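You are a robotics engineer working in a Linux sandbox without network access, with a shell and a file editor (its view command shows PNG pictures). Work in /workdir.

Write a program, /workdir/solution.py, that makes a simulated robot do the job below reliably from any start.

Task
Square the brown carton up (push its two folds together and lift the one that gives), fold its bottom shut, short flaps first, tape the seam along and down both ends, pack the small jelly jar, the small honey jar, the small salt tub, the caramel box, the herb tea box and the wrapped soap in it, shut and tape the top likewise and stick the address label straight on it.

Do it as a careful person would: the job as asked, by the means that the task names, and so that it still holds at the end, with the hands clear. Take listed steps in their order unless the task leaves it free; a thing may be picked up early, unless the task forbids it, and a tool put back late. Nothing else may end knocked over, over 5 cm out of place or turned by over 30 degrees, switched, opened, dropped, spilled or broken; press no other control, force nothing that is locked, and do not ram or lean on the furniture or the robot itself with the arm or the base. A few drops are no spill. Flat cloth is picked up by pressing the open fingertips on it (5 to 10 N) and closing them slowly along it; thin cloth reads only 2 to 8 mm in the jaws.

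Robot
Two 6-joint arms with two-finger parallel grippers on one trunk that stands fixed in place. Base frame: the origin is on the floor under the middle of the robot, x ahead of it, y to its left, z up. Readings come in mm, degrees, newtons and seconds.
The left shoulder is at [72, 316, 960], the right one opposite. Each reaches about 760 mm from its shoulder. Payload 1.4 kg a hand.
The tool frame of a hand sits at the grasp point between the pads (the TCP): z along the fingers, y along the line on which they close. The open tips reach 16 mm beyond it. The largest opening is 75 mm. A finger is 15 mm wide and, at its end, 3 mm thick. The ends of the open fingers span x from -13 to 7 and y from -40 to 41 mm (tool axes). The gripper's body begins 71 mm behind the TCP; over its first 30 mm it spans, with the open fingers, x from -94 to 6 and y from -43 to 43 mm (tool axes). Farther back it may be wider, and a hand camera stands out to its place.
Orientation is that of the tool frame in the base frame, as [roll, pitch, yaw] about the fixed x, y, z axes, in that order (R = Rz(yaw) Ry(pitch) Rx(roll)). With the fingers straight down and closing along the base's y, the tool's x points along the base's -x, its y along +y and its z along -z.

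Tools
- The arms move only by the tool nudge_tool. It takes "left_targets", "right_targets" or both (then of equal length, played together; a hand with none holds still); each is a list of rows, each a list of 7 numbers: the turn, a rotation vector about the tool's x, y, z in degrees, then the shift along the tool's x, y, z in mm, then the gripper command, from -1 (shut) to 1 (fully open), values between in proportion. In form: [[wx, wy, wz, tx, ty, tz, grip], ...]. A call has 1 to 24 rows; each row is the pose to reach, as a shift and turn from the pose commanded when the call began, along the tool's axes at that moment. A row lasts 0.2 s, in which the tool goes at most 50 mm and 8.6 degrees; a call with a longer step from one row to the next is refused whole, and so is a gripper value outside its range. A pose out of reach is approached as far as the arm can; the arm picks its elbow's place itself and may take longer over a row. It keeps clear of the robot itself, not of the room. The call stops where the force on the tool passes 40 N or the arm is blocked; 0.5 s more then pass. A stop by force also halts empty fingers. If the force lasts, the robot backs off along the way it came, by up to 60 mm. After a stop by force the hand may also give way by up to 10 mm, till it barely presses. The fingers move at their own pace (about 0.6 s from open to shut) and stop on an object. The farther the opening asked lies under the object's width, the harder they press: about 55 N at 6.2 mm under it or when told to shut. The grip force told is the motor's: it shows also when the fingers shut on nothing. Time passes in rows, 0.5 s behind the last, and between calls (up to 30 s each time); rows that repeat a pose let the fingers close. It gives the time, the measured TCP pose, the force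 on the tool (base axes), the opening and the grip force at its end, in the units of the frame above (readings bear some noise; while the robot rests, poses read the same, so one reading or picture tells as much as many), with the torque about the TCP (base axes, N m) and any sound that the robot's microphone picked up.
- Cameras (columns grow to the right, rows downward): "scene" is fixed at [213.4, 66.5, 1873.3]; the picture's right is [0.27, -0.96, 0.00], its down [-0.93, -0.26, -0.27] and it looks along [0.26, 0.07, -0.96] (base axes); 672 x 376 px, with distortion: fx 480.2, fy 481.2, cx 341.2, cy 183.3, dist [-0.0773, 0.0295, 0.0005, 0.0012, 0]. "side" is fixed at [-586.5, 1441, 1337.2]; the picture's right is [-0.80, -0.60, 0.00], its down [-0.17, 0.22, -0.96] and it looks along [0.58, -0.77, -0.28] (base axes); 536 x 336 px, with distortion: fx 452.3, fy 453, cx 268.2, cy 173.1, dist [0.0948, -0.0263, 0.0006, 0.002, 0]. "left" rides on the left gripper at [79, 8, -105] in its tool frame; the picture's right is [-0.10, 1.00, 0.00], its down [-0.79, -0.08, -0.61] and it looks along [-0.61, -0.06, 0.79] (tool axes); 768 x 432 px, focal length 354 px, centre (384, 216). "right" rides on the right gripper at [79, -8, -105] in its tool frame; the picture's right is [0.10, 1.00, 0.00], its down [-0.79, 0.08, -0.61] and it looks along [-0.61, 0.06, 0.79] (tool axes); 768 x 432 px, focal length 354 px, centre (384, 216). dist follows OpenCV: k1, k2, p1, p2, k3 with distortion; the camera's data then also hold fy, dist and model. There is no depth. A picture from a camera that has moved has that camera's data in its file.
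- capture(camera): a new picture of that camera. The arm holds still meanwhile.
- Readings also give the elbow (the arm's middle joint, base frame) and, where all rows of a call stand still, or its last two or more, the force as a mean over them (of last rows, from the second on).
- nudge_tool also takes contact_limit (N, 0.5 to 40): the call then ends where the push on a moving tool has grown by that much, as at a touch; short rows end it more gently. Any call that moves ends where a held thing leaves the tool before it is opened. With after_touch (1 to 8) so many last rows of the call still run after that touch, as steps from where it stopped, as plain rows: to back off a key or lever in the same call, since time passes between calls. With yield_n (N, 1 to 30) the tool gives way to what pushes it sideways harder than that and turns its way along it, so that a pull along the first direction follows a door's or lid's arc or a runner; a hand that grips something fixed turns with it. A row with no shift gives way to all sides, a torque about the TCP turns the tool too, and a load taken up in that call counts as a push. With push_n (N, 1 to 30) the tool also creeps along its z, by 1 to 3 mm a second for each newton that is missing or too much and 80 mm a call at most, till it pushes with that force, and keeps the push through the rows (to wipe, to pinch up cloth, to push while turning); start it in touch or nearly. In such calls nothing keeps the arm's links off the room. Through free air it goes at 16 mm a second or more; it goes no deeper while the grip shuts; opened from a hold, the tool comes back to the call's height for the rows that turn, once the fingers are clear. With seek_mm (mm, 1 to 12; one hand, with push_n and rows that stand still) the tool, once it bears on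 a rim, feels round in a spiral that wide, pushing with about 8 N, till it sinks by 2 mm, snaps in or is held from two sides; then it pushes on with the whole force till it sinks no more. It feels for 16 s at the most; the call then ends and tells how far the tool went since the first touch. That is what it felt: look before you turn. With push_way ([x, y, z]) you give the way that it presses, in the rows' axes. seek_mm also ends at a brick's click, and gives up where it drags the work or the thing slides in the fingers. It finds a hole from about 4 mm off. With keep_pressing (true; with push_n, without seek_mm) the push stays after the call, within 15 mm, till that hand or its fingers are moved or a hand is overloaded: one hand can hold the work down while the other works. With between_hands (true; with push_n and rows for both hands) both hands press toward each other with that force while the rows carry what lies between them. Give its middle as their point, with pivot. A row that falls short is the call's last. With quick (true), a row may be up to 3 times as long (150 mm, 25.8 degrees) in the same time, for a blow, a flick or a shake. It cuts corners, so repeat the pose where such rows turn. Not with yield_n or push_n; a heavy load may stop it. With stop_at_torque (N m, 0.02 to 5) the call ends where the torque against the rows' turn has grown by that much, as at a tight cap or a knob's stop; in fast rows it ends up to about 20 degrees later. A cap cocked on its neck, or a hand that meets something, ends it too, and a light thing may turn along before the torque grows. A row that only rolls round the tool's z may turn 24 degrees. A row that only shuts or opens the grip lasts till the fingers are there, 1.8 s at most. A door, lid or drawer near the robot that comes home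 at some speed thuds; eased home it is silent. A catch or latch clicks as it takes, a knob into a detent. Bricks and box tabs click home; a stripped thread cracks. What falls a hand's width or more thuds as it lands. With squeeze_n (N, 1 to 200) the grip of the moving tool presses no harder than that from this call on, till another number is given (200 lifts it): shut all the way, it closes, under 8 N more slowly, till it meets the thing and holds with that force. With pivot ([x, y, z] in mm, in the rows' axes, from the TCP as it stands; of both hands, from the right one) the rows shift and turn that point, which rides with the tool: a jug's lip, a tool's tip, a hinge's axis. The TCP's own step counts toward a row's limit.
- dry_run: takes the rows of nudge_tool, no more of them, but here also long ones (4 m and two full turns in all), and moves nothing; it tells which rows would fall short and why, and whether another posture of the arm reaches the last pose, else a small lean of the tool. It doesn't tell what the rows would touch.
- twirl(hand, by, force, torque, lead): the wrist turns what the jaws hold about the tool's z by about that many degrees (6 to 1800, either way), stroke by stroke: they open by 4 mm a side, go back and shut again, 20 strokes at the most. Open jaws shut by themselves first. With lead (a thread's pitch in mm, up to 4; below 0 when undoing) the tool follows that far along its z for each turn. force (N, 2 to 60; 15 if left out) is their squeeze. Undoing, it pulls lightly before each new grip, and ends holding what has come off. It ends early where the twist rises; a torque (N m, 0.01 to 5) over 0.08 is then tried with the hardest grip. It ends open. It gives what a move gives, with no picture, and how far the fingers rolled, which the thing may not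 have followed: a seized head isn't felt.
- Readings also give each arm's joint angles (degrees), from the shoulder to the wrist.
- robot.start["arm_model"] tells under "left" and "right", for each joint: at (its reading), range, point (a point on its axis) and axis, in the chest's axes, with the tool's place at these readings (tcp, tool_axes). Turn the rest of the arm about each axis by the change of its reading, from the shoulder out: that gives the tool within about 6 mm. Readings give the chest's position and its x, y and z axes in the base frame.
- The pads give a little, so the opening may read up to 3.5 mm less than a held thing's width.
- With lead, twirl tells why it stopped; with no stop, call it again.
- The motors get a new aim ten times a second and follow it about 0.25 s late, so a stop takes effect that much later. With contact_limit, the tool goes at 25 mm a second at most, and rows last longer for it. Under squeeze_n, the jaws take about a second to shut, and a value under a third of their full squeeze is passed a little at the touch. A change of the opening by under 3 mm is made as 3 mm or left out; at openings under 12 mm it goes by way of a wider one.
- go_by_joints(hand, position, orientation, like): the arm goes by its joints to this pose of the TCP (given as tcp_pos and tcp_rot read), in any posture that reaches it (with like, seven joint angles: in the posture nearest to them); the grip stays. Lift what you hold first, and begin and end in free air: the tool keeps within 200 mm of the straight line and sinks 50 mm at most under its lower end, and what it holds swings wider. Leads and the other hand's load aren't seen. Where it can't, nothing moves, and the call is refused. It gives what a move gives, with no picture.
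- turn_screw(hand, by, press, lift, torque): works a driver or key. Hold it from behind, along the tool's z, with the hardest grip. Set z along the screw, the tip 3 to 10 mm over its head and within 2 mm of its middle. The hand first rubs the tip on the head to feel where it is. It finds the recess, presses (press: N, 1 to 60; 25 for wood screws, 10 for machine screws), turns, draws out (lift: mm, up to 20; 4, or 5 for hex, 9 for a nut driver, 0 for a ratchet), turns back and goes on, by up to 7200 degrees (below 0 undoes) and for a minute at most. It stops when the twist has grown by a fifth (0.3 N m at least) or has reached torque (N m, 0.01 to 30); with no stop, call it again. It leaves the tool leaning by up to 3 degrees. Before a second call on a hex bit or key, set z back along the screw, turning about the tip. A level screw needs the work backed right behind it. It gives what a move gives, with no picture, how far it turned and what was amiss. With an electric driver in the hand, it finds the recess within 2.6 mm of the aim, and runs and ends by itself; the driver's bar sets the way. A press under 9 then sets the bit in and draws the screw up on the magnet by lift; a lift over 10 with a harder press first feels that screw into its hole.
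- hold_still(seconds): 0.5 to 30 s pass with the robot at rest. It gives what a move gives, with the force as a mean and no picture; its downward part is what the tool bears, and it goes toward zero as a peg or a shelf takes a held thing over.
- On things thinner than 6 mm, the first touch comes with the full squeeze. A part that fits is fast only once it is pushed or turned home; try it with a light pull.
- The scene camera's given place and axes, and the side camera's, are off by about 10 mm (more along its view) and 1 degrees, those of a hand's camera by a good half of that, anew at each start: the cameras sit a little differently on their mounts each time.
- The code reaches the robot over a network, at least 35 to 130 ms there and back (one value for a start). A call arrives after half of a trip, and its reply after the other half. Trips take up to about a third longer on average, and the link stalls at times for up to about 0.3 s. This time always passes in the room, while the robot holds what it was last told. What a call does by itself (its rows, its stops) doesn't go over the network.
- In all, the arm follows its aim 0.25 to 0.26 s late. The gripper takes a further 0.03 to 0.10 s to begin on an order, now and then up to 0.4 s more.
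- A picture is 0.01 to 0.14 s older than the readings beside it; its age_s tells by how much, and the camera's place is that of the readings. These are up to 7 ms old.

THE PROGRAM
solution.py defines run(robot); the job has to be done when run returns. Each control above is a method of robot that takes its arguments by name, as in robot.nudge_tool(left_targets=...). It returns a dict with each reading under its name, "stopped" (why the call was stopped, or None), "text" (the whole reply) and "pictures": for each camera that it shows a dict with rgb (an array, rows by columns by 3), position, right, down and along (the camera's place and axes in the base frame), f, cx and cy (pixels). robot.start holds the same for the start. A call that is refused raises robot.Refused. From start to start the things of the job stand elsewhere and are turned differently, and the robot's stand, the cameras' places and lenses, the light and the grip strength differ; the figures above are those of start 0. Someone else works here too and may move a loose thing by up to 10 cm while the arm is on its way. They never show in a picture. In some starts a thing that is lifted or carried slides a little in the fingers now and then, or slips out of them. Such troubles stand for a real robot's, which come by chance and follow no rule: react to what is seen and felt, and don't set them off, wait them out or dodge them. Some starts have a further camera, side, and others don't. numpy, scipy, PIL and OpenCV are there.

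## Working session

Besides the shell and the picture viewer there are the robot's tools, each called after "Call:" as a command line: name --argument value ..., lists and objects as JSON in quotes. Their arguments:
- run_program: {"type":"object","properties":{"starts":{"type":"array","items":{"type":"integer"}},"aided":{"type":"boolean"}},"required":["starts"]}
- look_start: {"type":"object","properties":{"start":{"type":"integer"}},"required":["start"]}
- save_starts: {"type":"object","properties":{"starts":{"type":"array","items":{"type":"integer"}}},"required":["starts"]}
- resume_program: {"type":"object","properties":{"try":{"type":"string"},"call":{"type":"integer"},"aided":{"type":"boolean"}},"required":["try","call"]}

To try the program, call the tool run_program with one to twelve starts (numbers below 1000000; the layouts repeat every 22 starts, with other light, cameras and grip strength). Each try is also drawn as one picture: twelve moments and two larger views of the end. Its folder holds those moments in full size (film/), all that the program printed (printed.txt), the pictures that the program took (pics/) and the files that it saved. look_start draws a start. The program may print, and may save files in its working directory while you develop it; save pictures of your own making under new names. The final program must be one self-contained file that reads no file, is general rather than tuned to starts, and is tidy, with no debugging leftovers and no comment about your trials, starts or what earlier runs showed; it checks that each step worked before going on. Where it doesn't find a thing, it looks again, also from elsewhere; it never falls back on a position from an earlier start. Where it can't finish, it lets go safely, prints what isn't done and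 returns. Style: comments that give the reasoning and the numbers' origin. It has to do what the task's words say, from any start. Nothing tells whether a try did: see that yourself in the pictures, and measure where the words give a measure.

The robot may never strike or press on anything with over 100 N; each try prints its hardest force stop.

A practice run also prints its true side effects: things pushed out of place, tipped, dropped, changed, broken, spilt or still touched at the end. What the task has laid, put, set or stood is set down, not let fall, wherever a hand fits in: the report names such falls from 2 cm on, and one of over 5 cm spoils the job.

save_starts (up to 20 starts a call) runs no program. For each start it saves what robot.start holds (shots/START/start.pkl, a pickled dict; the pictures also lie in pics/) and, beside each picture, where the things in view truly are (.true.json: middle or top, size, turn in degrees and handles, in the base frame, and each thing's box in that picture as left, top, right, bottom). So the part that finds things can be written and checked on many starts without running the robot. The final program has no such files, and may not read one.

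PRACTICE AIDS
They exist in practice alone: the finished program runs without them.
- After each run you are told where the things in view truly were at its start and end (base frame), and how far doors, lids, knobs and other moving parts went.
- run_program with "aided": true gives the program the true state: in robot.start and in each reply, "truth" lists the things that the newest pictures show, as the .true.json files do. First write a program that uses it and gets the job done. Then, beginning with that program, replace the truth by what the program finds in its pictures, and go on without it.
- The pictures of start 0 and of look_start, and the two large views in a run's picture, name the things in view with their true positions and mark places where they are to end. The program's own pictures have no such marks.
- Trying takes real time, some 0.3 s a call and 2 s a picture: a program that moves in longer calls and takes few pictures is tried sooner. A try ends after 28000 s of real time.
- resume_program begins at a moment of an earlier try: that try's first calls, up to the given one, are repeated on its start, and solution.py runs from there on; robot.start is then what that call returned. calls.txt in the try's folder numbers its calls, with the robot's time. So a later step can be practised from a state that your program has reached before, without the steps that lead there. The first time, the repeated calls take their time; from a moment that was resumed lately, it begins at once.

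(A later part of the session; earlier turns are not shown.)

```bash
cd /workdir; cat src/d_things.py src/e_survey.py
```

```text
# =====================================================================================
# The things of the job. Sizes are measured; colour classes take
# warm = (r - b) / sum, green = (2 g - r - b) / sum and the brightness, all against the table.
# =====================================================================================
def card(warm, green, bright):
    return ramp(warm, 0.04, 0.18)


def lit_card(warm, green, bright):
    return np.clip(warm * bright / 0.22, 0, 1.3)


def brown(warm, green, bright):
    return np.minimum(ramp(warm, 0.05, 0.11), ramp(abs(green), 0.11, 0.07))


def vivid(warm, green, bright):
    return ramp(np.hypot(warm, green), 0.03, 0.17)


def grey(warm, green, bright):
    return np.minimum(ramp(np.hypot(warm, green), 0.07, 0.035), ramp(bright, 1.7, 1.3))


def gold(warm, green, bright):
    return np.minimum(ramp(warm, 0.07, 0.13), ramp(green, 0.045, 0.085))


def amber(warm, green, bright):
    return np.minimum(ramp(warm, 0.15, 0.25), ramp(green, -0.03, 0.01))


def orange(warm, green, bright):
    return np.minimum(ramp(warm, 0.22, 0.3), ramp(abs(green + 0.07), 0.09, 0.05))


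def red(warm, green, bright):
    return ramp(green, -0.12, -0.22)


def blue(warm, green, bright):
    return ramp(warm, -0.05, -0.16)


def leaf(warm, green, bright):
    return ramp(green - warm, 0.03, 0.13)


def white(warm, green, bright):
    return np.minimum(ramp(bright, 0.95, 1.65), ramp(np.hypot(warm, green), 0.13, 0.07))


def dark(warm, green, bright):
    return np.minimum(ramp(bright, 0.9, 0.7), ramp(warm, 0.0, -0.06))


LONG, SHORT, FLAP, CARD = 220.0, 150.0, 76.0, 4.0
RIM = {'a': 47.0, 'n': 50.5}  # the flaps' creases over the walls' middle: short and long flaps
FLAPS = ('a+', 'a-', 'n+', 'n-')


class Carton(Thing):
    """x: the walls' middle (2), the long walls' heading, the walls' angle (90 is square), 4 flap angles.

    a runs along the long walls and n across them; a flap is named by the side that it hangs on.
    Lying, it rests on a long wall, with the flaps at work toward the robot; otherwise they are on top.
    """
    spread = V(25, 25, 10, 10, 6, 6, 6, 6)
    reaches, enough = (20, 14, 10, 7, 5, 3), (0.45, 60)

    def __init__(self, x, state):
        super().__init__('carton', card, np.array(x, float))
        self.state = state  # 'lying', 'on flaps' or 'upright'

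    def placed(self, x):
        """The middle and the axes: along the long walls, across them, toward the flaps at work."""
        a = toward(x[2])
        if self.state == 'lying':
            return V(x[0], x[1], TABLE + CARD + SHORT / 2 * sind(x[3])), a, Z, np.cross(a, Z)
        return V(x[0], x[1], TABLE + RIM['n'] + (FLAP if self.state == 'on flaps' else CARD)), a, np.cross(Z, a), Z

    def panels(self, x):
        """Blocks for the walls, the flaps at work and the other flaps."""
        middle, a, n, w = self.placed(x)
        d = n * sind(x[3]) + a * cosd(x[3])
        walls, flaps, lower = [], [], []
        for key, angle in zip(FLAPS, x[4:]):
            sign, rim = (1 if key[1] == '+' else -1), RIM[key[0]]
            run, length, shift = (d, SHORT, a * LONG / 2) if key[0] == 'a' else (a, LONG, d * SHORT / 2)
            out = np.cross(run, w)
            out = out * np.sign(out @ shift) * sign
            wall = middle + sign * shift + out * CARD / 2
            walls.append(block(wall, (length / 2, rim, CARD / 2), np.c_[run, w, out]))
            for group, up, t in ((flaps, w, angle), (lower, -w, 90 * (self.state == 'upright'))):
                reach, face = up * cosd(t) - out * sind(t), up * sind(t) + out * cosd(t)
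                hinge = wall + up * rim - out * CARD / 2
                group.append(block(hinge + reach * FLAP / 2 + face * CARD / 2,
                                   (length / 2 - 3, FLAP / 2, CARD / 2), np.c_[run, reach, face]))
        return walls, flaps, lower

    def parts(self, x):
        return [corners(b) for group in self.panels(x) for b in group]

    def blocks(self):
        return sum(self.panels(self.x), [])

    @property
    def yaws(self):
        return self.x[2] + np.arange(-24, 25, 8)

    def probes(self):
        walls, flaps, lower = self.panels(np.r_[0, 0, 0, self.x[3:]])
        inside = np.concatenate([corners(block(b[0], b[1] * V(.8, .7, 0), b[2]))[::2] for b in walls + lower])
        outside = np.concatenate([corners(b) for b in walls]) * V(1.35, 1.45, 0)
        if self.state == 'lying':
            outside = grid((-145, 145), (-100, 0, 100), [0])
        return [(inside - Z * TABLE, card, 1), (outside[::4 if len(outside) > 8 else 1], card, 0)]

    @property
    def top(self):
        """The middle of the face that the shut flaps make."""
        return self.placed(self.x)[0] + Z * (RIM['n'] + 2)

    def expect(self, **angles):
        """Sets flap angles, named far (a+), near (a-), left (n+) and right (n-)."""
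        for name, angle in angles.items():
            self.x[4 + ('far', 'near', 'left', 'right').index(name)] = angle


class Sheet(Thing):
    """The upper faces of the flat carton. Its cut edges lie in shadow, so these give the sharper outline."""
    spread = V(40, 40, 10)
    reaches, enough = (20, 14, 8, 5, 3), (0.3, 60)
    yaws = np.arange(-150, -29, 6)

    def __init__(self, x=None):
        super().__init__('flat carton', lit_card, x)

    def parts(self, x):
        a = toward(x[2])  # to the right; the short wall lies on the left and slopes down to its fold
        faces = []
        for u0, u1, w0, w1 in ((-185, -35, -47, 47), (-35, 185, -50.5, 50.5), (-182, -39, 47, 123),
                               (-182, -39, -123, -47), (-31, 181, 50.5, 126.5), (-31, 181, -126.5, -50.5)):
            faces.append(np.array([V(x[0], x[1], TABLE + 13 + min(u + 35, 0) * 0.035) + a * u + np.cross(Z, a) * w
                                   for u in (u0, u1) for w in (w0, w1)]))
        return faces

    def blocks(self):
        return [block(self.p + Z * 7, (185, 127, 7), rot(Z, self.x[2]))]

    def probes(self):
        inside = grid(np.linspace(-165, 165, 6), np.linspace(-108, 108, 4), [10])
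        outside = np.r_[grid((-205, 205), (-90, 0, 90), [5]), grid(np.linspace(-150, 150, 4), (-147, 147), [5])]
        return [(inside, card, 1), (outside, card, 0)]


def ring(radius, z, count=8):
    return toward(np.arange(count) * 360 / count) * radius + Z * z


def local(x, points):
    """Points given in a thing's own axes (heights over the table), in the base frame."""
    return V(x[0], x[1], TABLE) + np.asarray(points, float) @ rot(Z, x[2]).T


# Length, width and height, whether it is round, the colour of its top and that of its sides.
GOODS = {'herb tea box': (V(50, 50, 64), False, leaf, leaf), 'jelly jar': (V(52, 52, 62), True, gold, red),
         'salt tub': (V(50, 50, 60), True, brown, blue), 'caramel box': (V(52, 40, 60), False, vivid, orange),
         'honey jar': (V(52, 52, 62), True, gold, amber), 'soap': (V(54, 42, 34), False, white, None)}


class Item(Thing):
    def __init__(self, name):
        self.size, self.round, self.top, self.side = GOODS[name]
        super().__init__(name, vivid if self.side else white)
        self.weight = 1.5 if self.round else 0.7
        self.turns = (0,) if self.round else range(0, 90 if self.size[0] == self.size[1] else 180, 30)

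    def solid(self, x):
        length, width, height = self.size
        if self.round:
            return local(x, np.r_[ring(width / 2, 0, 20), ring(width / 2, height - 12, 20), ring(24, height, 20)])
        return local(x, grid((-length / 2, length / 2), (-width / 2, width / 2), (0, height)))

    def parts(self, x):
        # The soap's sides are as grey as the table: only its top stands out.
        return [self.solid(x) if self.side else self.solid(x)[1::2]]

    def bulk(self):
        return [self.solid(self.x)]

    def blocks(self):
        return [block(self.p + Z * self.size[2] / 2, self.size / 2, rot(Z, self.x[2]))]

    def probes(self):
        height = self.size[2]
        return [(ring(13, height, 6), self.top, 1), (ring(50, height), self.top, 0), (ring(60, 0), grey, 1)] \
            + [(ring(20, 12), self.side, 1)] * bool(self.side)


class Gun(Thing):
    """x: the middle of the handle and the heading from there toward the roller. It lies on its side."""
    AXIS = 29.0  # the height of its middle plane
    yaws = np.arange(0, 360, 8)

    def __init__(self, x=None):
        super().__init__('tape gun', vivid, x)

    def parts(self, x):
        handle = np.r_[grid((-55, 69), (-12, 12), (17, 43)), grid((-55, 69), (-8, 8), (13, 47))]
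        return [local(x, handle), local(x, np.r_[ring(53.5, 4, 24), ring(53.5, 55, 24)] + V(132, 25, 0))]

    def bulk(self):
        return self.parts(self.x) + [local(self.x, grid((190, 247), (-46, 0), (4, 54)))]

    def blocks(self):
        return [block(local(self.x, middle), half, rot(Z, self.x[2])) for middle, half in
                (((10, 0, 29), (66, 12, 17)), ((133, 20, 29), (54, 59, 29)), ((215, -23, 29), (33, 24, 29)))]

    def probes(self):
        return [(grid((-45, 0, 45), [0], [38]), red, 1), (ring(22, 54, 6) + V(133, 25, 0), red, 1),
                (np.r_[grid((-45, 0, 45), (-30, 30), [38]), ring(47, 54) + V(133, 25, 0)], red, 0)]


class Label(Thing):
    """x: the label's middle on its feeder, and the heading from its free end to its far end."""
    HEIGHT = 75.0
    yaws = np.arange(-60, 61, 8)

    def __init__(self):
        super().__init__('label', white)

    def parts(self, x):
        return [local(x, grid((-57, 57), (-38, 38), [self.HEIGHT]))]

    def bulk(self):
        return [corners(b) for b in self.blocks()]

    def blocks(self):
        return [block(local(self.x, (26, 0, 37.5)), (59, 60, 37.5), rot(Z, self.x[2])),
                block(local(self.x, (-40, 0, 74)), (17, 38, 1), rot(Z, self.x[2]))]

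    def probes(self):
        return [(grid((-50, -15, 15, 50), (-30, 30), [self.HEIGHT]), white, 1),
                (np.r_[grid((-5, 30, 65), (-49, 49), [self.HEIGHT]), grid([70], (-25, 0, 25), [self.HEIGHT])], dark, 1)]


class Board(Thing):
    """The card of instructions, 410 x 300, which leans back by 30 degrees. x: its foot's middle and facing."""
    yaws = np.arange(-16, 17, 4)
    LEAN = rot(Y, 30)

    def __init__(self):
        super().__init__('instruction board', brown)

    def face(self, points):
        return V(*[(0, -u, w) for u, w in points]) @ self.LEAN.T + Z * 8

    def parts(self, x):
        return [local(x, self.face([(u, w) for u in (-205, 205) for w in (0, 300)]))]

    def blocks(self):
        return [block(local(self.x, self.face([(0, 150)])[0] + X * 40), (40, 205, 150), rot(Z, self.x[2]) @ self.LEAN)]

    def probes(self):
        drawn = [(u + d, w) for u, w in ((-152, 213), (-52, 222), (48, 226), (148, 228), (-150, 128), (-52, 138),
                                         (48, 120), (-100, 32), (100, 62)) for d in (-15, 15)]
        blank = [(u, w) for u in (-105, 0, 100) for w in (130, 225)] + [(u, w) for u in (-150, -50, 50, 150)
                                                                        for w in (90, 178)] + [(0, 50), (150, 135)]
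        return [(self.face(drawn), brown, 1), (self.face(blank), brown, 0)]

    def bulk(self):
        return []

    def confirm(self, views, others, pose):
        self.x = pose
        return self.score > 0.3


def locate(views, thing, others, near=None, within=130):
    """Searches the table, or the part round `near`, and fits the best match. Tells whether it is convincing."""
    step = 10
    xs, ys = (np.arange(230, 960, step), np.arange(-650, 800, step)) if near is None else \
        (np.arange(c - within, c + within + 1, step) for c in near[:2])
    poses, score = search(views, thing.probes(), xs, ys, thing.yaws,
                          [b for o in others if o is not thing and o.x is not None for b in o.blocks()])
    before = thing.x
    for _ in range(3):
        pose, thing.score = poses[score.argmax()], score.max()
        if thing.score < 0.015:
            break
        trials = []
        for turn in thing.turns:
            thing.x = before
            trials.append((thing.confirm(views, others, pose + Z * turn), thing.support, thing.found, thing.x))
        good, thing.support, thing.found, thing.x = max(trials, key=lambda trial: trial[:2])
        if good:
            return True
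        score = score * (norm((poses - pose) * LEVEL) > 40)
    thing.x = before
    return False


def find_fence(views):
    """The y at which the grey table ends on the right. A fence may stand right there."""
    ys = np.arange(-440, -800, -10.0)
    points = grid(np.arange(430, 800, 20), ys, [TABLE]).reshape(-1, len(ys), 3)
    total, count = (a.sum(0) for a in sightings(views, grey, points))
    share = total / (count + 1)
    return ys[np.cumsum(share - 0.45).argmax()]
# =====================================================================================
# Looking round. The hands take pictures of the flat carton from very different postures:
# as it must come out at one place in all of them, they tell each arm's errors.
# =====================================================================================
# Postures of the right hand, which the left one takes mirrored: TCP, then lean ahead, lean aside, spin, yaw.
REST = (240, -330, 990, 5, 0, 0, 0)
NEAR, FAR = (310, -350, 975, -6, 0, 0, -8), (400, -320, 960, 5, 10, -35, 0)
WIDE, WIDE_FAR = (310, -500, 990, 0, 0, 0, -35), (420, -480, 980, 10, 0, -20, -20)  # the left side has no fence
SIDEWAYS, AHEAD, ROLLED = (350, -290, 935, 0, 40, 30, 0), (290, -300, 980, 40, -10, 20, 0), (340, -300, 950, 40, 20, 100, 0)
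ACROSS, OVER, BEYOND = (350, -30, 910, 30, 40, -30, 0), (330, -40, 920, 20, -20, 30, 0), (490, -40, 950, 40, 10, 90, 0)
WATCH = (300, -240, 1000, 25, 0, 0, 48)  # shows the middle of the table and doesn't hide it from above
ROUND = ((WIDE, NEAR), (WIDE_FAR, FAR), (SIDEWAYS, ACROSS), (ROLLED, OVER), (ROLLED, BEYOND), (AHEAD, ROLLED),
         (OVER, ROLLED), (BEYOND, AHEAD), (ACROSS, SIDEWAYS), (NEAR, REST))


def posture(arm, numbers):
    x, y, z, ahead, aside, spin, yaw = numbers
    return V(x, y * arm.side, z), tool(ahead, aside * arm.side, spin * arm.side, yaw * arm.side)


def rest(bot, *arms, grip=None):
    """Takes the hands out of the way of the work and of the scene camera."""
    for arm in arms or bot.arms:
        if norm(arm.aim[0] - posture(arm, REST)[0]) > 5:
            bot.go(arm, *posture(arm, REST), grip)


def look_round(bot):
    views = []
    for pair in ((REST, REST),) + ROUND:
        moved = [arm for arm, new in zip(bot.arms, pair) if norm(arm.aim[0] - posture(arm, new)[0]) > 5]
        bot.move_both(*[(*posture(arm, new), 1) for arm, new in zip(bot.arms, pair)], by_joints=True)
        views += [bot.look(arm) for arm in moved + [None] * (not views)]
    return views


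def calibrate(bot, views, things, reaches):
    fit(views, things, bot.things, reaches, calibrate=True)
    for view in views:
        view.place()


def survey(bot, views):
    for arm in bot.arms:
        find_mount(arm, [v for v in views if v.arm is arm])
    for view in views:
        view.place()
    bot.carton = Sheet()
    poses, score = search(views[:5], bot.carton.probes(), np.arange(250, 720, 12), np.arange(-350, 400, 12), Sheet.yaws)
    if score.max() < 0.25:
        raise Failed('the flat carton is not to be seen')
    bot.carton.x = poses[score.argmax()]
    bot.things = [bot.carton]
    calibrate(bot, views, bot.things, (40, 30, 20, 12))
    calibrate(bot, views, bot.things, (8, 5, 3))
    bot.board, bot.gun, bot.label, bot.items = Board(), Gun(), Label(), [Item(name) for name in GOODS]
    for thing in [bot.board, bot.gun, bot.label] + bot.items:
        locate(views, thing, bot.things)
        bot.things.append(thing)
    calibrate(bot, views, [t for t in bot.things if t is not bot.board and t.x is not None], (4, 3, 3))
    bot.fence = find_fence(views)
    bot.room.append(block((600, bot.fence - 100, 1000), (900, 100, 1000)))
    for thing in bot.things:
        if thing.x is None and thing is not bot.board:
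            look_for(bot, thing, views, bot.arms)
    bot.gun_home = None
    # The table reaches at least as near to the robot as what lies on it.
    bot.edge = min(corners(bot.carton.blocks()[0])[:, 0].min() + 15, min(item.p[0] for item in bot.items) - 30)


def watch(bot, *arms):
    """Takes the hands to where they see the work."""
    for arm in arms:
        if norm(arm.aim[0] - posture(arm, WATCH)[0]) > 5:
            bot.go(arm, *posture(arm, WATCH), 1)


def look_for(bot, thing, views, arms):
    """Searches the whole table for a thing, with more and more pictures from these arms."""
    for pair in ((WATCH, WATCH), (WIDE, NEAR), (WIDE_FAR, FAR), (SIDEWAYS, ACROSS)):
        for arm in arms:
            bot.go(arm, *posture(arm, pair[arm is bot.right]), 1)
        views = views + [bot.look(camera) for camera in (None, *arms)]
        if locate(views, thing, bot.things):
            return
    raise Failed(f'the {thing.name} is not to be seen')


def follow(bot, thing, *cameras):
    """Finds a thing afresh, as it may have been moved, and tells how far.

    A camera is an arm, or None for the scene. If the arms had to go and look for it, the answer is infinite.
    """
    before = thing.x
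    views = [bot.look(camera) for camera in cameras]
    if not thing.confirm(views, bot.things, before[:3]) or thing.support < thing.enough[0] + 0.12:
        thing.x = before
        views += [bot.look(camera) for camera in (None, *bot.arms) if camera not in cameras]
        if not locate(views, thing, bot.things, before):
            look_for(bot, thing, [], [arm for arm in cameras if arm])
            return np.inf
    return norm(thing.x[:2] - before[:2])


def hover(bot, thing, poses, grip, point=0 * X):
    """Takes hands to their poses(), which depend on where the thing is, and looks from there until it has stayed put."""
    for _ in range(4):
        for arm, pose in poses().items():
            bot.go(arm, *pose, grip, point=point)
        if follow(bot, thing, None, *poses()) < 20:
            return
    raise Failed(f'the {thing.name} does not stay in its place')
```

```bash
cd /workdir; cat src/h_fold.py src/f_carry.py; sed -n 1,30p src/g_open.py; grep -n "def stand" -A45 src/g_open.py
```

```text
# =====================================================================================
# Folding the four flaps that are on top. The empty carton slides at under 1 N, so one hand
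# always takes up what the other pushes. Flaps spring back to about 0.6 of how far they went,
# which is why each is held until the next one lies over it.
# =====================================================================================
TORQUE = {'a': 0.27, 'n': 0.4}  # N m that bend a short and a long flap


def crease(carton, key):
    """The middle of a flap's crease, the way out of the carton there, and the way along the crease."""
    middle, half, axes = carton.panels(carton.x)[0][FLAPS.index(key)]
    run, up, out = axes.T
    return middle + up * half[1] - out * CARD / 2, out, run


def on_flap(carton, key, angle, radius, over=4, along=0):
    hinge, out, run = crease(carton, key)
    return hinge + radius * (Z * cosd(angle) - out * sind(angle)) + over * (out * cosd(angle) + Z * sind(angle)) + along * run


def slope(out, R):
    """How far the hand's outline leans over a flap that it pushes inward, from the vertical."""
    roots = grid((-80, 2), (-26, 26), [-66]) @ R.T
    return np.degrees(np.arctan2(-roots @ out, roots[:, 2]).max())


def plough(carton, key, R, angle, along=0):
    """The fingertip's place and push with which the hand's outline holds a flap's edge at this angle."""
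    out = crease(carton, key)[1]
    lean = max(slope(out, R), angle)
    radius = FLAP * cosd(lean - angle) if lean > angle else FLAP - 17
    return (on_flap(carton, key, angle, FLAP, along=along) - 17 * (Z * cosd(lean) - out * sind(lean)),
            -(out * cosd(lean) + Z * sind(lean)) * TORQUE[key[0]] * 1000 / radius)


def astride(carton, lean, twist=0):
    """Tool axes that close across the left long flap, which is bent in by `twist`, with the tips leant ahead."""
    _, out, run = crease(carton, 'n+')
    return frame((out * sind(twist) - Z * cosd(twist)) * cosd(lean) + run * sind(lean), out * cosd(twist) + Z * sind(twist))


def inner_tip(gap):
    return TIP - Y * (max(gap, 4) / 2 + 1.5)


def lift(bot, *arms, height=90):
    plans = {}
    for arm in arms:
        p, R = arm.aim
        plans[arm] = arm.plan([(p + Z * height, arm.reaching(R, p + Z * height), None, 0 * X)], step=30)
    bot.play(plans)


def pusher(arm, carton, key, along, tilt, az, camera):
    """Tool axes, given against the seam's heading, for a push from over this flap's edge to where it lies flat."""
    return arm.reaching(leaning(tilt, carton.x[2] + az, carton.x[2] + camera), on_flap(carton, key, 0, 95, 22, along),
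                        on_flap(carton, key, 90, 57, 0, along), point=TIP)


def press_down(bot, arm, height, point=TIP, most=15):
    """Bears on harder until the point, which is aimed lower, is down at this height. Tells whether it presses there."""
    for _ in range(5):
        if arm.at(point)[2] > height:
            bot.creep(arm, [(None,) * 4], point, most)
    return arm.at(point)[2] <= height and arm.felt(point)[2] < -2


def fold_far(bot):
    """The right hand ploughs the far flap in while the left one holds the near flap.

    The flap's corner rubs on a long flap until it has wedged the walls square. In the empty
    carton it is overbent, so that it rests low enough to keep them so.
    """
    L, R, carton = bot.left, bot.right, bot.carton
    deepest = 118 if carton.state == 'on flaps' else 104
    for _ in range(3):
        hover(bot, carton, lambda: {R: (on_flap(carton, 'a+', 0, 120, 35), pusher(R, carton, 'a+', 0, 40, 55, -96))}, -1, TIP)
        A = R.aim[1]
        bot.move(R, plough(carton, 'a+', A, -12)[0] + Z * 3, A, point=TIP, step=25)
        bot.creep(R, [(p, None, None, f * min(0.8, 0.3 + angle / 30)) for angle in np.linspace(0, deepest, 10)
                      for p, f in [plough(carton, 'a+', A, angle)]],
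                  answer=lambda push: L.plan([(None, None, None, -0.7 * push * LEVEL)], rows=1))
        down = press_down(bot, R, carton.top[2] - 6)
        st(bot)
        bot.play({R: R.plan([(plough(carton, 'a+', A, 70)[0] + Z * 5, None, None, 0 * X), (hook(carton, A)[0] + Z * 30,)],
                            TIP, rows=2), L: L.plan([(None, None, None, 0 * X)], rows=3)})
        if down:
            return carton.expect(far=0.6 * deepest - 8)
    raise Failed('the far flap did not fold')


def hook(carton, R):
    """The right fingertip's place and push as a backstop over the far crease."""
    hinge, out, _ = crease(carton, 'a+')
    lean = slope(out, R)
    return hinge + 3 * out + 2 * Z - 20 * (Z * cosd(lean) - out * sind(lean)), -3 * (out + Z * np.tan(np.radians(lean)))


def fold_near(bot):
    """The left hand stands astride the left long flap and sweeps the near flap down with its inner finger.

    The push is level and the hand nearly upright at first: a hand that leans into its push ducks and jams.
    It ends leaning and near the crease, so that its palm stays behind the end of the long flap.
    """
    L, R, carton = bot.left, bot.right, bot.carton
    hinge, out, run = crease(carton, 'a-')
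    hinge, tip = hinge + 14 * run, inner_tip(75)
    bot.move(L, grip=0)
    lift(bot, L, height=50)
    bot.move(L, hinge + out * 20 + Z * 100, astride(carton, 15), 1, point=tip, by_joints=True)
    stop, hold = hook(carton, R.aim[1])
    bot.play({L: L.plan([(hinge + out * 14 + Z * 56,)], tip, rows=3), R: R.plan([(stop, None, None, 0.2 * hold)], TIP, rows=3)})
    # Inward and up from the crease (mm), lean, push inward and down (N):
    steps = ((0, 56, 15, 2, 0), (14, 55, 15, 3.3, 0), (30, 51, 15, 3.5, .8), (42, 46, 15, 3.3, 1.5), (47, 36, 21, 3, 2.5),
             (48, 25, 28, 2.5, 3.5), (47, 15, 35, 1.5, 5), (44, 8, 41, .5, 6.5), (41, 3, 46, 0, 7))
    bot.creep(L, [(hinge - out * d + Z * h, astride(carton, lean), None, -out * level - Z * down)
                  for d, h, lean, level, down in steps], tip,
              answer=lambda push: R.plan([(None, None, None, hold * np.clip(-push @ out / 3.3, 0.2, 1.5))], TIP, rows=1))
    down = press_down(bot, L, hinge[2] + 9, tip)  # the leaning finger's heel is 7 mm under its middle
    st(bot)
    bot.play({R: R.plan([(stop + Z * 30, None, None, 0 * X), (on_flap(carton, 'a+', 45, 60, 6),)], TIP, rows=2)})
    bot.creep(R, [(on_flap(carton, 'a+', angle, 60), None, None, -4 * Z * (angle > 70)) for angle in (62, 76, 88, 97)])
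    down &= press_down(bot, R, hinge[2] + 3)
    carton.expect(near=90, far=90)
    st(bot)
    if not down:
        raise Failed('the short flaps did not fold')


def twist_left(bot):
    """The left hand shuts on the left long flap and twists it in, until it keeps the short ones down by itself."""
    L, R, carton = bot.left, bot.right, bot.carton
    hinge, out, run = crease(carton, 'a-')
    spot, push, rows = hinge - out * 41 + Z * 3, Z * L.pushing[2], []
    for gap, across, twist in ((62, 30, 3), (50, 44, 6), (40, 55, 8), (40, 55, 8), (33, 58, 16), (27, 61, 24), (20, 65, 32),
                               (13, 68, 41), (7, 70, 49), (0, 70, 57)):
        rows += L.plan([(spot + run * across, astride(carton, 46, twist), opening(gap), push)], inner_tip(gap), rows=1)
    bot.play({L: rows})
    st(bot)
    carton.expect(left=57)
    lift(bot, R)
    bot.move(L, spot + run * 70, astride(carton, 46, 33), point=inner_tip(0))
    carton.expect(left=33, far=86)
    if not 1 < L.gap < 12:
        raise Failed('the long flap is not in the fingers')


def fold_long(bot):
    """Folds the right long flap against the left hand's hold, then the left one."""
    L, R, carton = bot.left, bot.right, bot.carton
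    A, held_at, placed = pusher(R, carton, 'n-', 40, 20, 10, -146), L.pose(), carton.x.copy()
    bot.go(R, plough(carton, 'n-', A, 0, 40)[0] + Z * 35 + crease(carton, 'n-')[1] * 12, A, -1, point=TIP)
    hinge, out, run = crease(carton, 'n-')
    bot.move(R, hinge + run * 40 + out * 18 + Z * 60, point=TIP, step=25)

    def ways():
        # Inward and up from the crease (mm), push inward and down (N):
        for d, h, level, down in ((-8, 60, 2, 1), (3, 59, 4.5, 2.5), (16, 56, 5.5, 3.5), (29, 51, 6, 4), (41, 42, 5.5, 5),
                                  (50, 30, 4.5, 6.5), (55, 17, 3, 7.5), (57, 6, 1.5, 9), (57, 2, 0, 12)):
            p, B = L.pose()  # the carton goes with the hand that holds it
            turn = rotvec(B @ held_at[1].T)[2]
            carton.x[:3] = (p + rot(Z, turn) @ (placed[:3] - held_at[0])) * LEVEL + Z * (placed[2] + turn)
            hinge, out, run = crease(carton, 'n-')
            yield hinge + run * 40 - out * d + Z * h, None, None, -out * level - Z * down

    # The left hand answers as if it reached to where the push is: that takes up its torque too.
    bot.creep(R, ways(), most=16, answer=lambda push: L.plan([(None, None, None, -0.85 * push * LEVEL)],
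                                                             (R.at(TIP) - L.aim[0]) @ L.aim[1], rows=1))
    st(bot)
    carton.expect(right=92, left=28)
    bot.move(L, grip=opening(25), force=0 * X, rows=3)
    bot.move(L, L.aim[0] - L.aim[1][:, 2] * 70)
    A = pusher(L, carton, 'n+', -50, 50, 11, -158)
    bot.go(L, plough(carton, 'n+', A, 28, -50)[0] + Z * 35 + crease(carton, 'n+')[1] * 8, A, -1, point=TIP)
    bot.creep(L, [(p, None, None, f * np.clip((angle - 20) / 30, 0, 0.8)) for angle in (18, 32, 46, 60, 73, 85, 92)
                  for p, f in [plough(carton, 'n+', A, angle, -50)]])
    st(bot)
    down = max(arm.at(TIP)[2] for arm in bot.arms) < carton.top[2] + 14
    lift(bot, L, R)
    carton.expect(left=51, right=51, far=88, near=88)
    if not down:
        raise Failed('the long flaps did not fold')


def fold(bot):
    fold_far(bot)
    fold_near(bot)
    twist_left(bot)
    follow(bot, bot.carton, None)
    fold_long(bot)
    watch(bot, *bot.arms)
    follow(bot, bot.carton, None, *bot.arms)
# =====================================================================================
# Carrying the goods
# =====================================================================================
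PINCH = V(-3, 0, 6)  # the middle of what the pads touch in a shallow grip
DEPTH = 15.0  # how far under a thing's top that point goes


def grips(item):
    """Tool axes that close level on the item: from all sides, leaning about the closing line."""
    headings = np.arange(0, 360, 15) if item.round else item.x[2] + np.arange(0, 360, 90)
    return np.array([tool(lean, yaw=h) for h in headings for lean in (0, -10, 10, -20, 20, 30, 40, 50)])


def rate_grips(bot, arm, item, Rs, p):
    """The merit of coming down with these tool axes on the item as it would stand at p."""
    tcps = (p + Z * (item.size[2] - DEPTH) - Rs @ PINCH)[:, None] + V(0 * Z, 65 * Z)
    merit = bot.rate(arm, tcps, Rs[:, None], 75, bot.obstacles(item), 8, False, weight=3)
    return merit + 12 * (-Rs[:, 2, 2] - 1)


def width_in(item, R):
    return item.size[1] if item.round else abs(R[:, 1] @ rot(Z, item.x[2])) @ item.size


def take(bot, arm, item, choose):
    """Picks the item up with the tool axes that choose() gives for it as it stands."""
    for _ in range(4):
        R, yaw = choose(), item.x[2]
        bot.go(arm, item.p + Z * (item.size[2] + 55), R, 1, point=PINCH)
        if follow(bot, item, arm) > 25 or not item.round and abs(wrap(item.x[2] - yaw, 90)) > 20:
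            continue
        R = R if item.round else rot(Z, wrap(item.x[2] - yaw, 90)) @ R
        p, width = item.p + Z * (item.size[2] - DEPTH), width_in(item, R)
        bot.play({arm: arm.plan([(p + Z * 40, R), (p + Z * 15,), (p,)], PINCH, step=20)})
        if arm.at(PINCH)[2] < p[2] + 8:  # otherwise a finger stands on something
            # Thin cartons are spoilt by a hard grip; glass is heavier and takes more.
            bot.play({arm: arm.plan([(None, None, -1)])}, squeeze_n=25 if item.round else 12)
            if abs(arm.gap - width + 1) < 6:
                arm.load = item.weight, PINCH + R.T @ Z * (DEPTH - item.size[2] / 2)
                arm.held, item.grasp = V((*arm.load[1], 33)), (R, item.x[2])
                bot.move(arm, p + Z * 80, point=PINCH, step=25)
                if arm.gap > width - 8:
                    bot.things.remove(item)
                    return
                arm.load = arm.held = None
        bot.play({arm: arm.plan([(None, None, 1), (p + Z * 80,)], PINCH)})
    raise Failed(f'the {item.name} could not be picked up')


def put(bot, arm, item, p, R, rise=70):
    """Sets the held item down at p with the tool at R. Tells whether it stayed in the hand that long."""
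    width, grip = width_in(item, item.grasp[0]), p + Z * (item.size[2] - DEPTH)
    bot.go(arm, grip + Z * rise, R, point=PINCH)
    held = arm.gap > width - 8
    if held:
        bot.play({arm: arm.plan([(grip + Z * 15,)], PINCH, step=25) + arm.plan([(grip,)], PINCH, rows=1)})
        held = arm.gap > width - 8
    arm.load = arm.held = None
    bot.play({arm: arm.plan([(None, None, opening(min(75, width + 12)))])}, squeeze_n=200)
    bot.move(arm, grip + Z * rise, point=PINCH, step=25)
    item.x = V(p[0], p[1], item.grasp[1] + heading(R @ item.grasp[0].T @ X))
    bot.things.append(item)
    return held


def hand_for(bot, item):
    return bot.left if item.round else bot.right


def easiest(bot, items):
    """Of these items the one that leaves the hand most room, or a neighbour that has to go first."""
    def merit(item):
        return rate_grips(bot, hand_for(bot, item), item, grips(item), item.p).max()

    best = max(items, key=merit)
    if merit(best) > 12:
        return best
    return max([item for item in bot.items if item in bot.things and norm(item.p - best.p) < 110], key=merit)


def set_aside(bot, item, zone):
    """Moves an item to a free place outside the zone where the upright hand reaches it well."""
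    arm = hand_for(bot, item)
    spots = grid(np.arange(max(bot.edge + 60, 290), 620, 15), np.arange(bot.fence + 85, 660, 15), [TABLE])
    out = norm((spots - base(arm.side)) * LEVEL)
    room = distance(spots + Z * 30, bot.obstacles(item))
    merit = np.minimum(room, 85) + np.minimum(distance(spots, zone) - 40, 0) * 3 - 0.02 * norm(spots - item.p) \
        - np.maximum(out - 450, 0) * 0.5 - np.maximum(270 - out, 0)
    spot = spots[merit.argmax()]
    turns = np.array([rot(Z, turn) for turn in range(-90, 91, 15)])

    def places(R):
        return rate_grips(bot, arm, item, turns @ R, spot) - 0.02 * abs(np.arange(-90, 91, 15))

    def choose():
        Rs = grips(item)
        merit = rate_grips(bot, arm, item, Rs, item.p)
        return Rs[max(merit.argsort()[-10:], key=lambda i: merit[i] + places(Rs[i]).max())]

    take(bot, arm, item, choose)
    put(bot, arm, item, spot, turns[places(item.grasp[0]).argmax()] @ item.grasp[0])
# =====================================================================================
# Making room, squaring the carton up and standing it on its top flaps
# =====================================================================================
def fixtures(bot):
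    return bot.obstacles(bot.carton, *bot.items)


def rim(half_length, half_width, z):
    u, w = np.linspace(-half_length, half_length, 9), np.linspace(-half_width, half_width, 7)
    return np.r_[grid(u, w[[0, -1]], [z]), grid(u[[0, -1]], w, [z])]


def flap_grip(carton, lean=35):
    """Where and how the left hand holds the near short flap.

    It leans along the flap, so that it can do so lying and standing, and holds so far toward
    one corner that the fingers' flared roots stay clear of the long flap at the other.
    """
    middle, _, axes = carton.panels(carton.x)[1][1]
    run, reach, face = axes.T
    return middle + reach * 31 - run * 43, frame(-reach * cosd(lean) - run * sind(lean), face)


def choose_places(bot):
    """Where the flat carton is squared, where it stands for its bottom and where for its top.

    Standing, the seam has to run at about -33 degrees: then the gun reaches both ends and the left hand still
    fits beside it. Each place is the one near the best for the arms that the fixtures and the table's edge leave.
    """
    L, R, blocks = bot.left, bot.right, fixtures(bot)
176:def stand(bot, state):
177-    """The left hand takes the left short flap and swings the carton up on its other end, at the work place."""
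178-    L, carton = bot.left, bot.carton
179-    for _ in range(4):
180-        grip, R = flap_grip(carton)
181-        bot.go(L, grip + carton.placed(carton.x)[3] * 45 + Z * 130, rot(R[:, 1], 15) @ R, 0.2)
182-        if follow(bot, carton, None, L, bot.right) < 12:
183-            break
184-    middle, a, n, w = carton.placed(carton.x)
185-    grip, R = flap_grip(carton)
186-    bot.move(L, grip + w * 42 + Z * 12, rot(R[:, 1], 8) @ R)
187-    bot.move(L, grip, R, step=12)
188-    bot.play({L: L.plan([(None, None, -1)])}, squeeze_n=200)
189-    if not 1 < L.gap < 8:
190-        raise Failed('the flap was missed')
191-    L.load = 1.2, R.T @ (middle - grip)
192-    goal = Carton(np.r_[bot.places[state], carton.x[3:]], state)
193-    turn, ways = rotvec(flap_grip(goal)[1] @ R.T), []
194-    end = goal.placed(goal.x)[0]
195-    for t in np.linspace(0, 1, 6):
196-        T = rv(turn * t)
197-        p = (middle + (end - middle) * t) * LEVEL + Z * (TABLE + 25 - 15 * t + abs(T[2] @ np.c_[a, n, w]) @ V(112, 77, 127))
198-        ways.append((p + T @ (grip - middle), T @ R))
199-    bot.play({L: L.plan(ways, step=25, turn=5)})
200-    L.load = None
201-    bot.move(L, end + T @ (grip - middle) - Z * 3, step=8)
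202-    bot.move(L, *L.pose())  # wherever it has come down, the hand neither carries nor presses it
203-    bot.things[0] = bot.carton = goal
```

```bash
cd /workdir; sed -n 30,175p src/g_open.py; cat dev/lg.sh; dev/lg.sh 069 brace | head -70
```

```text
    L, R, blocks = bot.left, bot.right, fixtures(bot)

    def rate(arm, poses, gap):
        merit = bot.rate(arm, V(*[p for p, _ in poses])[:, None], V(*[A for _, A in poses])[:, None], gap, blocks,
                         other=((), ()))
        return merit + 2 * np.minimum(merit - 20, 0)

    def room(xs, points, enough):
        gaps = V(*[distance(local(x, points), blocks[1:]).min() for x in xs])
        return np.minimum(gaps, enough) + 10 * np.minimum(gaps - 12, 0)

    xs = grid(np.arange(420, 541, 15), np.arange(-125, 41, 15), (-114, -106, -98, -90, -82))
    merit = room(xs, np.r_[rim(185, 127, 10), rim(140, 90, 10)], 25) - 0.06 * norm((xs - V(470, -70, -94)) * V(1, 1, 3))
    merit -= np.maximum(0, bot.edge + 70 + 185 * abs(cosd(xs[:, 2])) - xs[:, 0])
    for arm, A, at, gap in ((L, tool(5, -35), (-205, 0, 25), 0), (R, tool(5), (205, 0, 25), 0),
                            (R, tool(25, -10), (10, 0, 142), 0), (R, tool(22, 35), (-70, 0, 125), 75)):
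        merit += rate(arm, [(local(x, at + rot(Z, 90) @ A @ -TIP), rot(Z, x[2] + 90) @ A) for x in xs], gap)
    merit += rate(L, [flap_grip(Carton((*local(x, -65 * X)[:2], x[2], 82, 0, 0, 0, 0), 'lying')) for x in xs], 20)
    bot.flat_place, bot.places = xs[merit.argmax()], {}
    xs = grid(np.arange(420, 541, 10), np.arange(-70, 61, 10), (-29, -33, -37, -41))
    for state, x0 in (('on flaps', 455), ('upright', 455)):
        cartons = [Carton((*x, 90, 0, 0, 0, 0), state) for x in xs]
        merit = room(xs, rim(130, 82, 40), 45) - 0.08 * norm((xs - V(x0, -15, -33)) * V(1, 1, 6))
        merit += rate(L, [flap_grip(c) for c in cartons], 20) - 0.6 * np.maximum(0, bot.edge + 115 - xs[:, 0])
        for along, angle in ((END, 96), (-END, 38)):
            merit += rate(R, [gun_hand(c, along, DOWN, angle) for c in cartons], 24)
        bot.places[state] = xs[merit.argmax()]


def drag_way(bot):
    """Poses of the sheet from where it lies to its place, bent round what stands in the way."""
    t, blocks = np.linspace(0, 1, 9)[:, None], fixtures(bot)[1:]
    straight = bot.carton.x + (bot.flat_place - bot.carton.x) * t

    def merit(bend):
        room = V(*[distance(local(x, rim(185, 127, 10)), blocks).min() for x in straight + 4 * t * (1 - t) * bend])
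        return np.minimum(room, 15).sum() - 0.1 * norm(bend * V(1, 1, 3))

    return straight + 4 * t * (1 - t) * max(grid((-50, -25, 0, 25), (-40, 0, 40), (-10, 0, 10)), key=merit)


def work_zone(bot, way=()):
    """Where no goods may stand: the sheet's way, the hands at its folds, and the carton as it is swung round."""
    zone = [block(local(x, 0 * X), (190, 132, 99), rot(Z, x[2])) for x in way]
    zone.append(block(local(bot.flat_place, (-35, 0, 0)), (265, 135, 99), rot(Z, bot.flat_place[2])))
    zone.append(block(local(bot.flat_place, (-185, -200, 0)), (55, 100, 99), rot(Z, bot.flat_place[2])))
    return zone + [block(local(x, 0 * X), (125, 125, 99), rot(Z, turn)) for x in bot.places.values() for turn in (0, 30, 60)]


def make_room(bot):
    zone = work_zone(bot, drag_way(bot))
    for _ in range(12):
        items = [item for item in bot.items if distance(item.p, zone) < 30]
        if not items:
            return
        set_aside(bot, easiest(bot, items), zone)


def drag(bot):
    """Slides the sheet to its place under two fingertips. They press with 5 N, which takes 1.6 N to drag."""
    sheet, spots = bot.carton, V((-85, -25, 12), (85, -25, 13))
    for _ in range(4):
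        watch(bot, *bot.arms)
        follow(bot, sheet, None, *bot.arms)
        if norm((sheet.x - bot.flat_place) * V(1, 1, 3)) < 25:
            return
        make_room(bot)
        paths = V(*[local(x, spots) for x in drag_way(bot)]).swapaxes(0, 1)
        for arm, path in zip(bot.arms, paths):
            Rs = V(*[tool(ahead, 12 * arm.side, yaw=yaw * arm.side) for ahead in range(0, 50, 10) for yaw in (0, 20)])
            merit = bot.rate(arm, path[None] - (Rs @ TIP)[:, None], Rs[:, None], 0, fixtures(bot)) - 10 * Rs[:, 0, 2]
            bot.go(arm, path[0] + Z * 50, Rs[merit.argmax()], -1, point=TIP)
        if follow(bot, sheet, None, *bot.arms) > 25:
            continue
        bot.move_both(*[(path[0] + Z * 5,) for path in paths], point=TIP, step=20)
        plans = {}
        for arm, path in zip(bot.arms, paths):
            pulls = [(b, None, None, 1.6 * (b - a) / max(norm(b - a), 2) - 5 * Z) for a, b in zip(path, path[1:])]
            plans[arm] = arm.plan([(path[0], None, None, -5 * Z)] + pulls + [(None, None, None, -5 * Z)], TIP, rows=2)
        bot.play(plans)
        bot.move_both(*[(path[-1] + Z * 70, None, None, 0 * X) for path in paths], point=TIP, rows=4)
    raise Failed('the flat carton could not be slid into reach')


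CAP = V(-3, -10, 2)  # where a corner of the carton sits between the open fingers


def open_tube(bot):
    """Pushes the folds together and lifts the right one, which gives, up and over to the hinges' limit.

    The folds are round and only give when the left finger bears low on its fold and the right one high.
    The left finger is the stop; the right one pushes along the diagonal, ever less as the tube opens.
    """
    L, R, sheet = bot.left, bot.right, bot.carton
    for _ in range(3):
        a, yaw = toward(sheet.x[2]), sheet.x[2] + 90
        stop = sheet.p - a * 185
        bot.go(L, stop - a * 22 + Z * 50, tool(5, -35, yaw=yaw), -1, point=TIP)
        bot.go(R, stop + a * 392 + Z * 50, tool(5, yaw=yaw), -1, point=TIP)
        if follow(bot, sheet, None, L, R) < 8:
            break
    a = toward(sheet.x[2])
    stop = sheet.p - a * 185

    def corner(angle):
        return stop + a * (LONG + SHORT * cosd(angle)) + Z * (CARD + SHORT * sind(angle))

    def push(angle, force, offset, left_axes=None, right_axes=None, point=TIP):
        diagonal = unit(stop - corner(angle)) * force
        bot.play({L: L.plan([(None, left_axes, None, -diagonal * LEVEL - Z)], TIP, rows=4),
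                  R: R.plan([(corner(angle) + offset, right_axes, None, diagonal)], point, rows=4)})

    bot.move_both((stop - a * 15 + Z * 5,), (stop + a * 385 + Z * 2,), point=TIP, rows=3)
    bot.move_both((stop - a * 3 + Z * 5, None, None, 3 * a - 2 * Z),
                  (stop + a * 373 + Z * 2, None, None, -3 * a - Z), point=TIP, rows=3)
    bot.move_both((None, None, None, 12 * a - 3 * Z), (None, None, None, -12 * a - Z), point=TIP, rows=3)
    bot.move(R, stop + a * 373 + Z * 25, force=-12 * a, point=TIP, rows=3)
    for force in (17, 21, 25):
        bot.move_both((None, None, None, force * a - 3 * Z), (None, None, None, -force * a), point=TIP, rows=2)
    for angle, force in ((13, 18), (22, 14), (32, 12), (45, 9), (60, 7), (75, 5), (90, 4), (100, 3)):
        push(angle, force, 4 * a - 10 * Z, tool(5, -max(35, angle - 62), yaw=yaw), tool(5 + angle / 5, -angle / 10, yaw=yaw))
        st(bot)
    # The card springs back to about 50 degrees. From there the open fingers cap the corner and press it right over.
    bot.play({R: R.plan([(corner(angle) + 4 * a - 10 * Z, None, None, 0 * X) for angle in (85, 70, 55, 40)]
                        + [(corner(40) + 30 * a + 40 * Z,)], TIP, step=15)})
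    st(bot)
    bot.move(R, corner(48) + 30 * a + 40 * Z, tool(15, 35, yaw=yaw), 1, point=CAP)
    bot.move(R, corner(48) + 4 * a + 4 * Z, point=CAP, step=15)
    for angle, force in ((60, 5), (75, 4), (90, 3)):
        push(angle, force, 4 * a + 4 * Z, point=CAP)
    bot.play({L: L.plan([(None, None, None, a - Z)], TIP, rows=4),
              R: R.plan([(corner(105) + 4 * a + 4 * Z, None, None, -a - 7 * Z)], CAP, rows=4)})
    clear = stop - a * 90 + Z * 130
    bot.move(L, clear, L.reaching(tool(5, -30, yaw=yaw), clear, point=TIP), force=0 * X, point=TIP)
    bot.play({R: R.plan([(corner(angle) + 4 * a + 4 * Z, tool(22, 35, yaw=yaw), None, -8 * Z) for angle in (120, 135)],
                        CAP, step=10)})
    st(bot)
    bot.call('hold_still', seconds=15)  # the creases take a set with time
    bot.play({R: R.plan([(corner(angle) + 4 * a + 4 * Z, None, None, 0 * X) for angle in (120, 105, 90)]
                        + [(corner(85) + 50 * a + 60 * Z,)], CAP, step=10)})
    tube = Carton((*(stop + a * (LONG / 2 + 12))[:2], sheet.x[2], 80, 0, 0, 0, 0), 'lying')
    bot.things[0] = bot.carton = tube
    watch(bot, L, R)
    follow(bot, tube, None, L, R)


#!/bin/bash
# newest log(s), shortened: lg.sh [run] [from-pattern]
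r=${1:--}; [ "$r" = - ] && r=$(ls /workdir/runs | tail -1 | cut -c1-3)
for f in /workdir/runs/${r}*/log.txt; do echo "== $f"; sed -n "/${2:-.}/,\$p" $f | sed -E 's/\[ +/[/g; s/ +/ /g; s/\. / /g; s/\.\]/]/g; s/ sc 0.00//; s/ err None//; s/ cpu [0-9.]+//; s/ c \[[^;]*;//; s/ tilt None//; s/<[a-z_]+//' | cut -c1-200; done
== /workdir/runs/069_start1/log.txt
#268 t367 go | l [486 14 935] e[2 -2 1] f[-0.1 -0.8 -0.2] g0
 ! 269 left hand : row 7 (row 7: the arm would meet the other arm; short by 26.0 mm and 5.0 degrees)
#269 t369 brace | l [477 19 894] e[0 0 0] f[0 0 0] g0
 ! 270 right hand : row 1 (row 1: the arm would meet the other arm; short by 16.0 mm and 2.0 degrees)
 r 270 [-110 -1 12] e [-0 -0 -0] p [0 0 0]
 ! 271 right hand : row 1 (row 1: the arm would meet the other arm; short by 23.0 mm and 3.0 degrees)
 r 271 [-115 0 13] e [-0 -0 -0] p [0 0 0]
 roller [-115 0 13] f [0 0 -0] gun ('true', [-112.0, 4.0, 14.0], 89) [469, -27, 891] yaw -29.0; bb=90 fb=90 lb=90 rb=90 
 r 273 [-139 2 -5] e [-5 2 4] p [0 0 0]
 r 274 [-135 2 -7] e [-1 2 2] p [2 2 -1]
 r 275 [-129 7 -14] e [-8 7 -5] p [1 1 -2]
 ! 276 heard: rip
 r 276 [-129 2 -11] e [-8 2 -2] p [0 -3 2]
 r 277 [-128 -5 -7] e [-2 -5 2] p [4 -5 3]
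 ! 278 heard: rip, snap
 r 278 [-47 -70 33] e [79 -70 42] p [10 -2 1]
 ! 279 right hand : row 8 (row 8: the arm would meet the other arm; short by 22.0 mm and 7.0 degrees) heard: rip, snap
 r 279 [-225 55 -43] e [-0 0 -0] p [0 0 0]
 r 280 [-138 -2 -19] e [-3 -2 -10] p [0 0 0]
#281 t382 roll | r [237 132 1023] e[-3 2 -8] f[-0.7 -1.7 0.4] g22
 r 282 [-132 0 -8] e [2 0 1] p [-0 -1 2]
 r 283 [-134 1 -8] e [0 1 1] p [-1 -1 2]
 r 284 [-117 -2 -5] e [4 -2 4] p [0 -1 2]
 r 285 [-120 2 -9] e [1 2 0] p [1 0 0]
 ! 286 heard: rip
 r 286 [-118 -5 -9] e [8 -5 -0] p [4 -0 1]
 r 287 [-119 -4 -8] e [7 -4 1] p [11 2 -1]
 ! 288 heard: rip
 r 288 [-118 1 -24] e [8 1 2] p [11 3 -2]
 r 289 [-118 1 -39] e [8 1 3] p [11 3 -2]
 ! 290 heard: rip
 r 290 [-118 0 -57] e [8 0 1] p [11 4 -3]
 r 291 [-118 1 -62] e [8 1 -4] p [11 4 -3]
 ! 292 heard: snap
 r 292 [-106 2 -57] e [20 2 1] p [11 2 -1]
 r 293 [-126 6 -58] e [-0 6 0] p [0 1 -0]
 r 294 [-142 2 -61] e [-7 2 -3] p [-1 -2 3]
 roller [-142 2 -61] f [-2 -4 4] gun ('true', [-143.0, 6.0, -61.0], 90) [492, -37, 891] yaw -26.0; bb=90 fb=90 lb=90 rb=90 
 r 296 [-152 -4 -45] e [2 -4 3] p [-1 -3 4]
#297 t398 lift | l [482 21 898] e[5 1 -45] f[-2.7 3.3 13.6] g0
 ! 298 left hand : row 12 (row 12: joint 4 at its end (1 is at the shoulder); short by 19.0 mm and 2.0 degrees)
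#298 t401 go | l [248 334 1000] e[0 0 0] f[0 0 0] g0
#299 t402 go | l [240 332 976] e[-4 2 2] f[0.7 -0.8 -2.4] g0
CKPT putgun call 299 t 402
 dq [-0.3 -1.2 -0.5 1.2 4 -2.3]
#301 t413 go | r [591 -465 832] e[-2 -4 5] f[1.1 0.9 0.4] g22
#302 t415 lay_gun | r [593 -466 736] e[2 -5 7] f[1.5 0.7 -1 ] g22 CLEAR-6
#303 t416 lay_gun | r [592 -466 730] e[0 -5 3] f[1.7 0.6 -0.9] g22
#304 t418 lay_gun | r [592 -466 731] e[0 -5 4] f[1.6 0.7 -0.9] g75
#305 t420 lay_gun | r [592 -465 815] e[0 -4 -2] f[0.9 -0.1 1.6] g75
 dq [0.6 -1.5 0.9 1.5 2 0.8]
#306 t422 go | l [302 236 987] e[-5 3 0] f[0.9 -1.5 -1.3] g75
 dq [4.3 0.6 -0.7 0 4.2 -0.1]
#307 t427 go | r [308 -234 987] e[2 0 0] f[0.1 0.7 0.5] g75
#308 t428 go | r [304 -233 985] e[-2 0 -1] f[-0.6 0.2 1.9] g75
#312 t430 go | l [301 236 986] e[-5 3 0] f[0.9 -1.5 -1.2] g75
#313 t431 go | r [304 -233 985] e[-3 0 -1] f[-0.5 0.2 1.8] g75
 dq [-3.2 -1.7 1.5 0.4 1.9 -0.4]
#317 t436 go | l [305 504 977] e[-7 2 3] f[0.2 -0.6 -0.8] g75
 dq [-1.5 1.7 -2 0.9 0.1 0.1]
#318 t437 go | l [313 506 973] e[0 4 -1] f[0.7 -0.5 -0.7] g75
#319 t440 go | r [311 -348 958] e[-1 2 -1] f[-0.1 -0.5 1.4] g75
 dq [-2.3 2.1 -3.5 2.5 0.2 0.5]
#323 t443 go | l [425 489 965] e[0 6 0] f[1.5 -0.5 -2.2] g75
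 dq [1.4 1.7 0.9 -2.6 -0.3 0.6]
#324 t444 go | l [429 482 956] e[4 -1 -9] f[-0.7 0.1 3.7] g75
 dq [1.6 -1 2.1 -2.3 1 0.4]
#325 t446 go | r [403 -317 942] e[-1 2 -2] f[-0 -0.5 3.7] g75
 saw carton [469 117 -0 91 85 90 88 87] moved inf sup 0.46/338 sc 0.64 cin [470, 97, 891] yaw 16.0; bb=90 fb=90 lb=90 bt=2 bw=92
```

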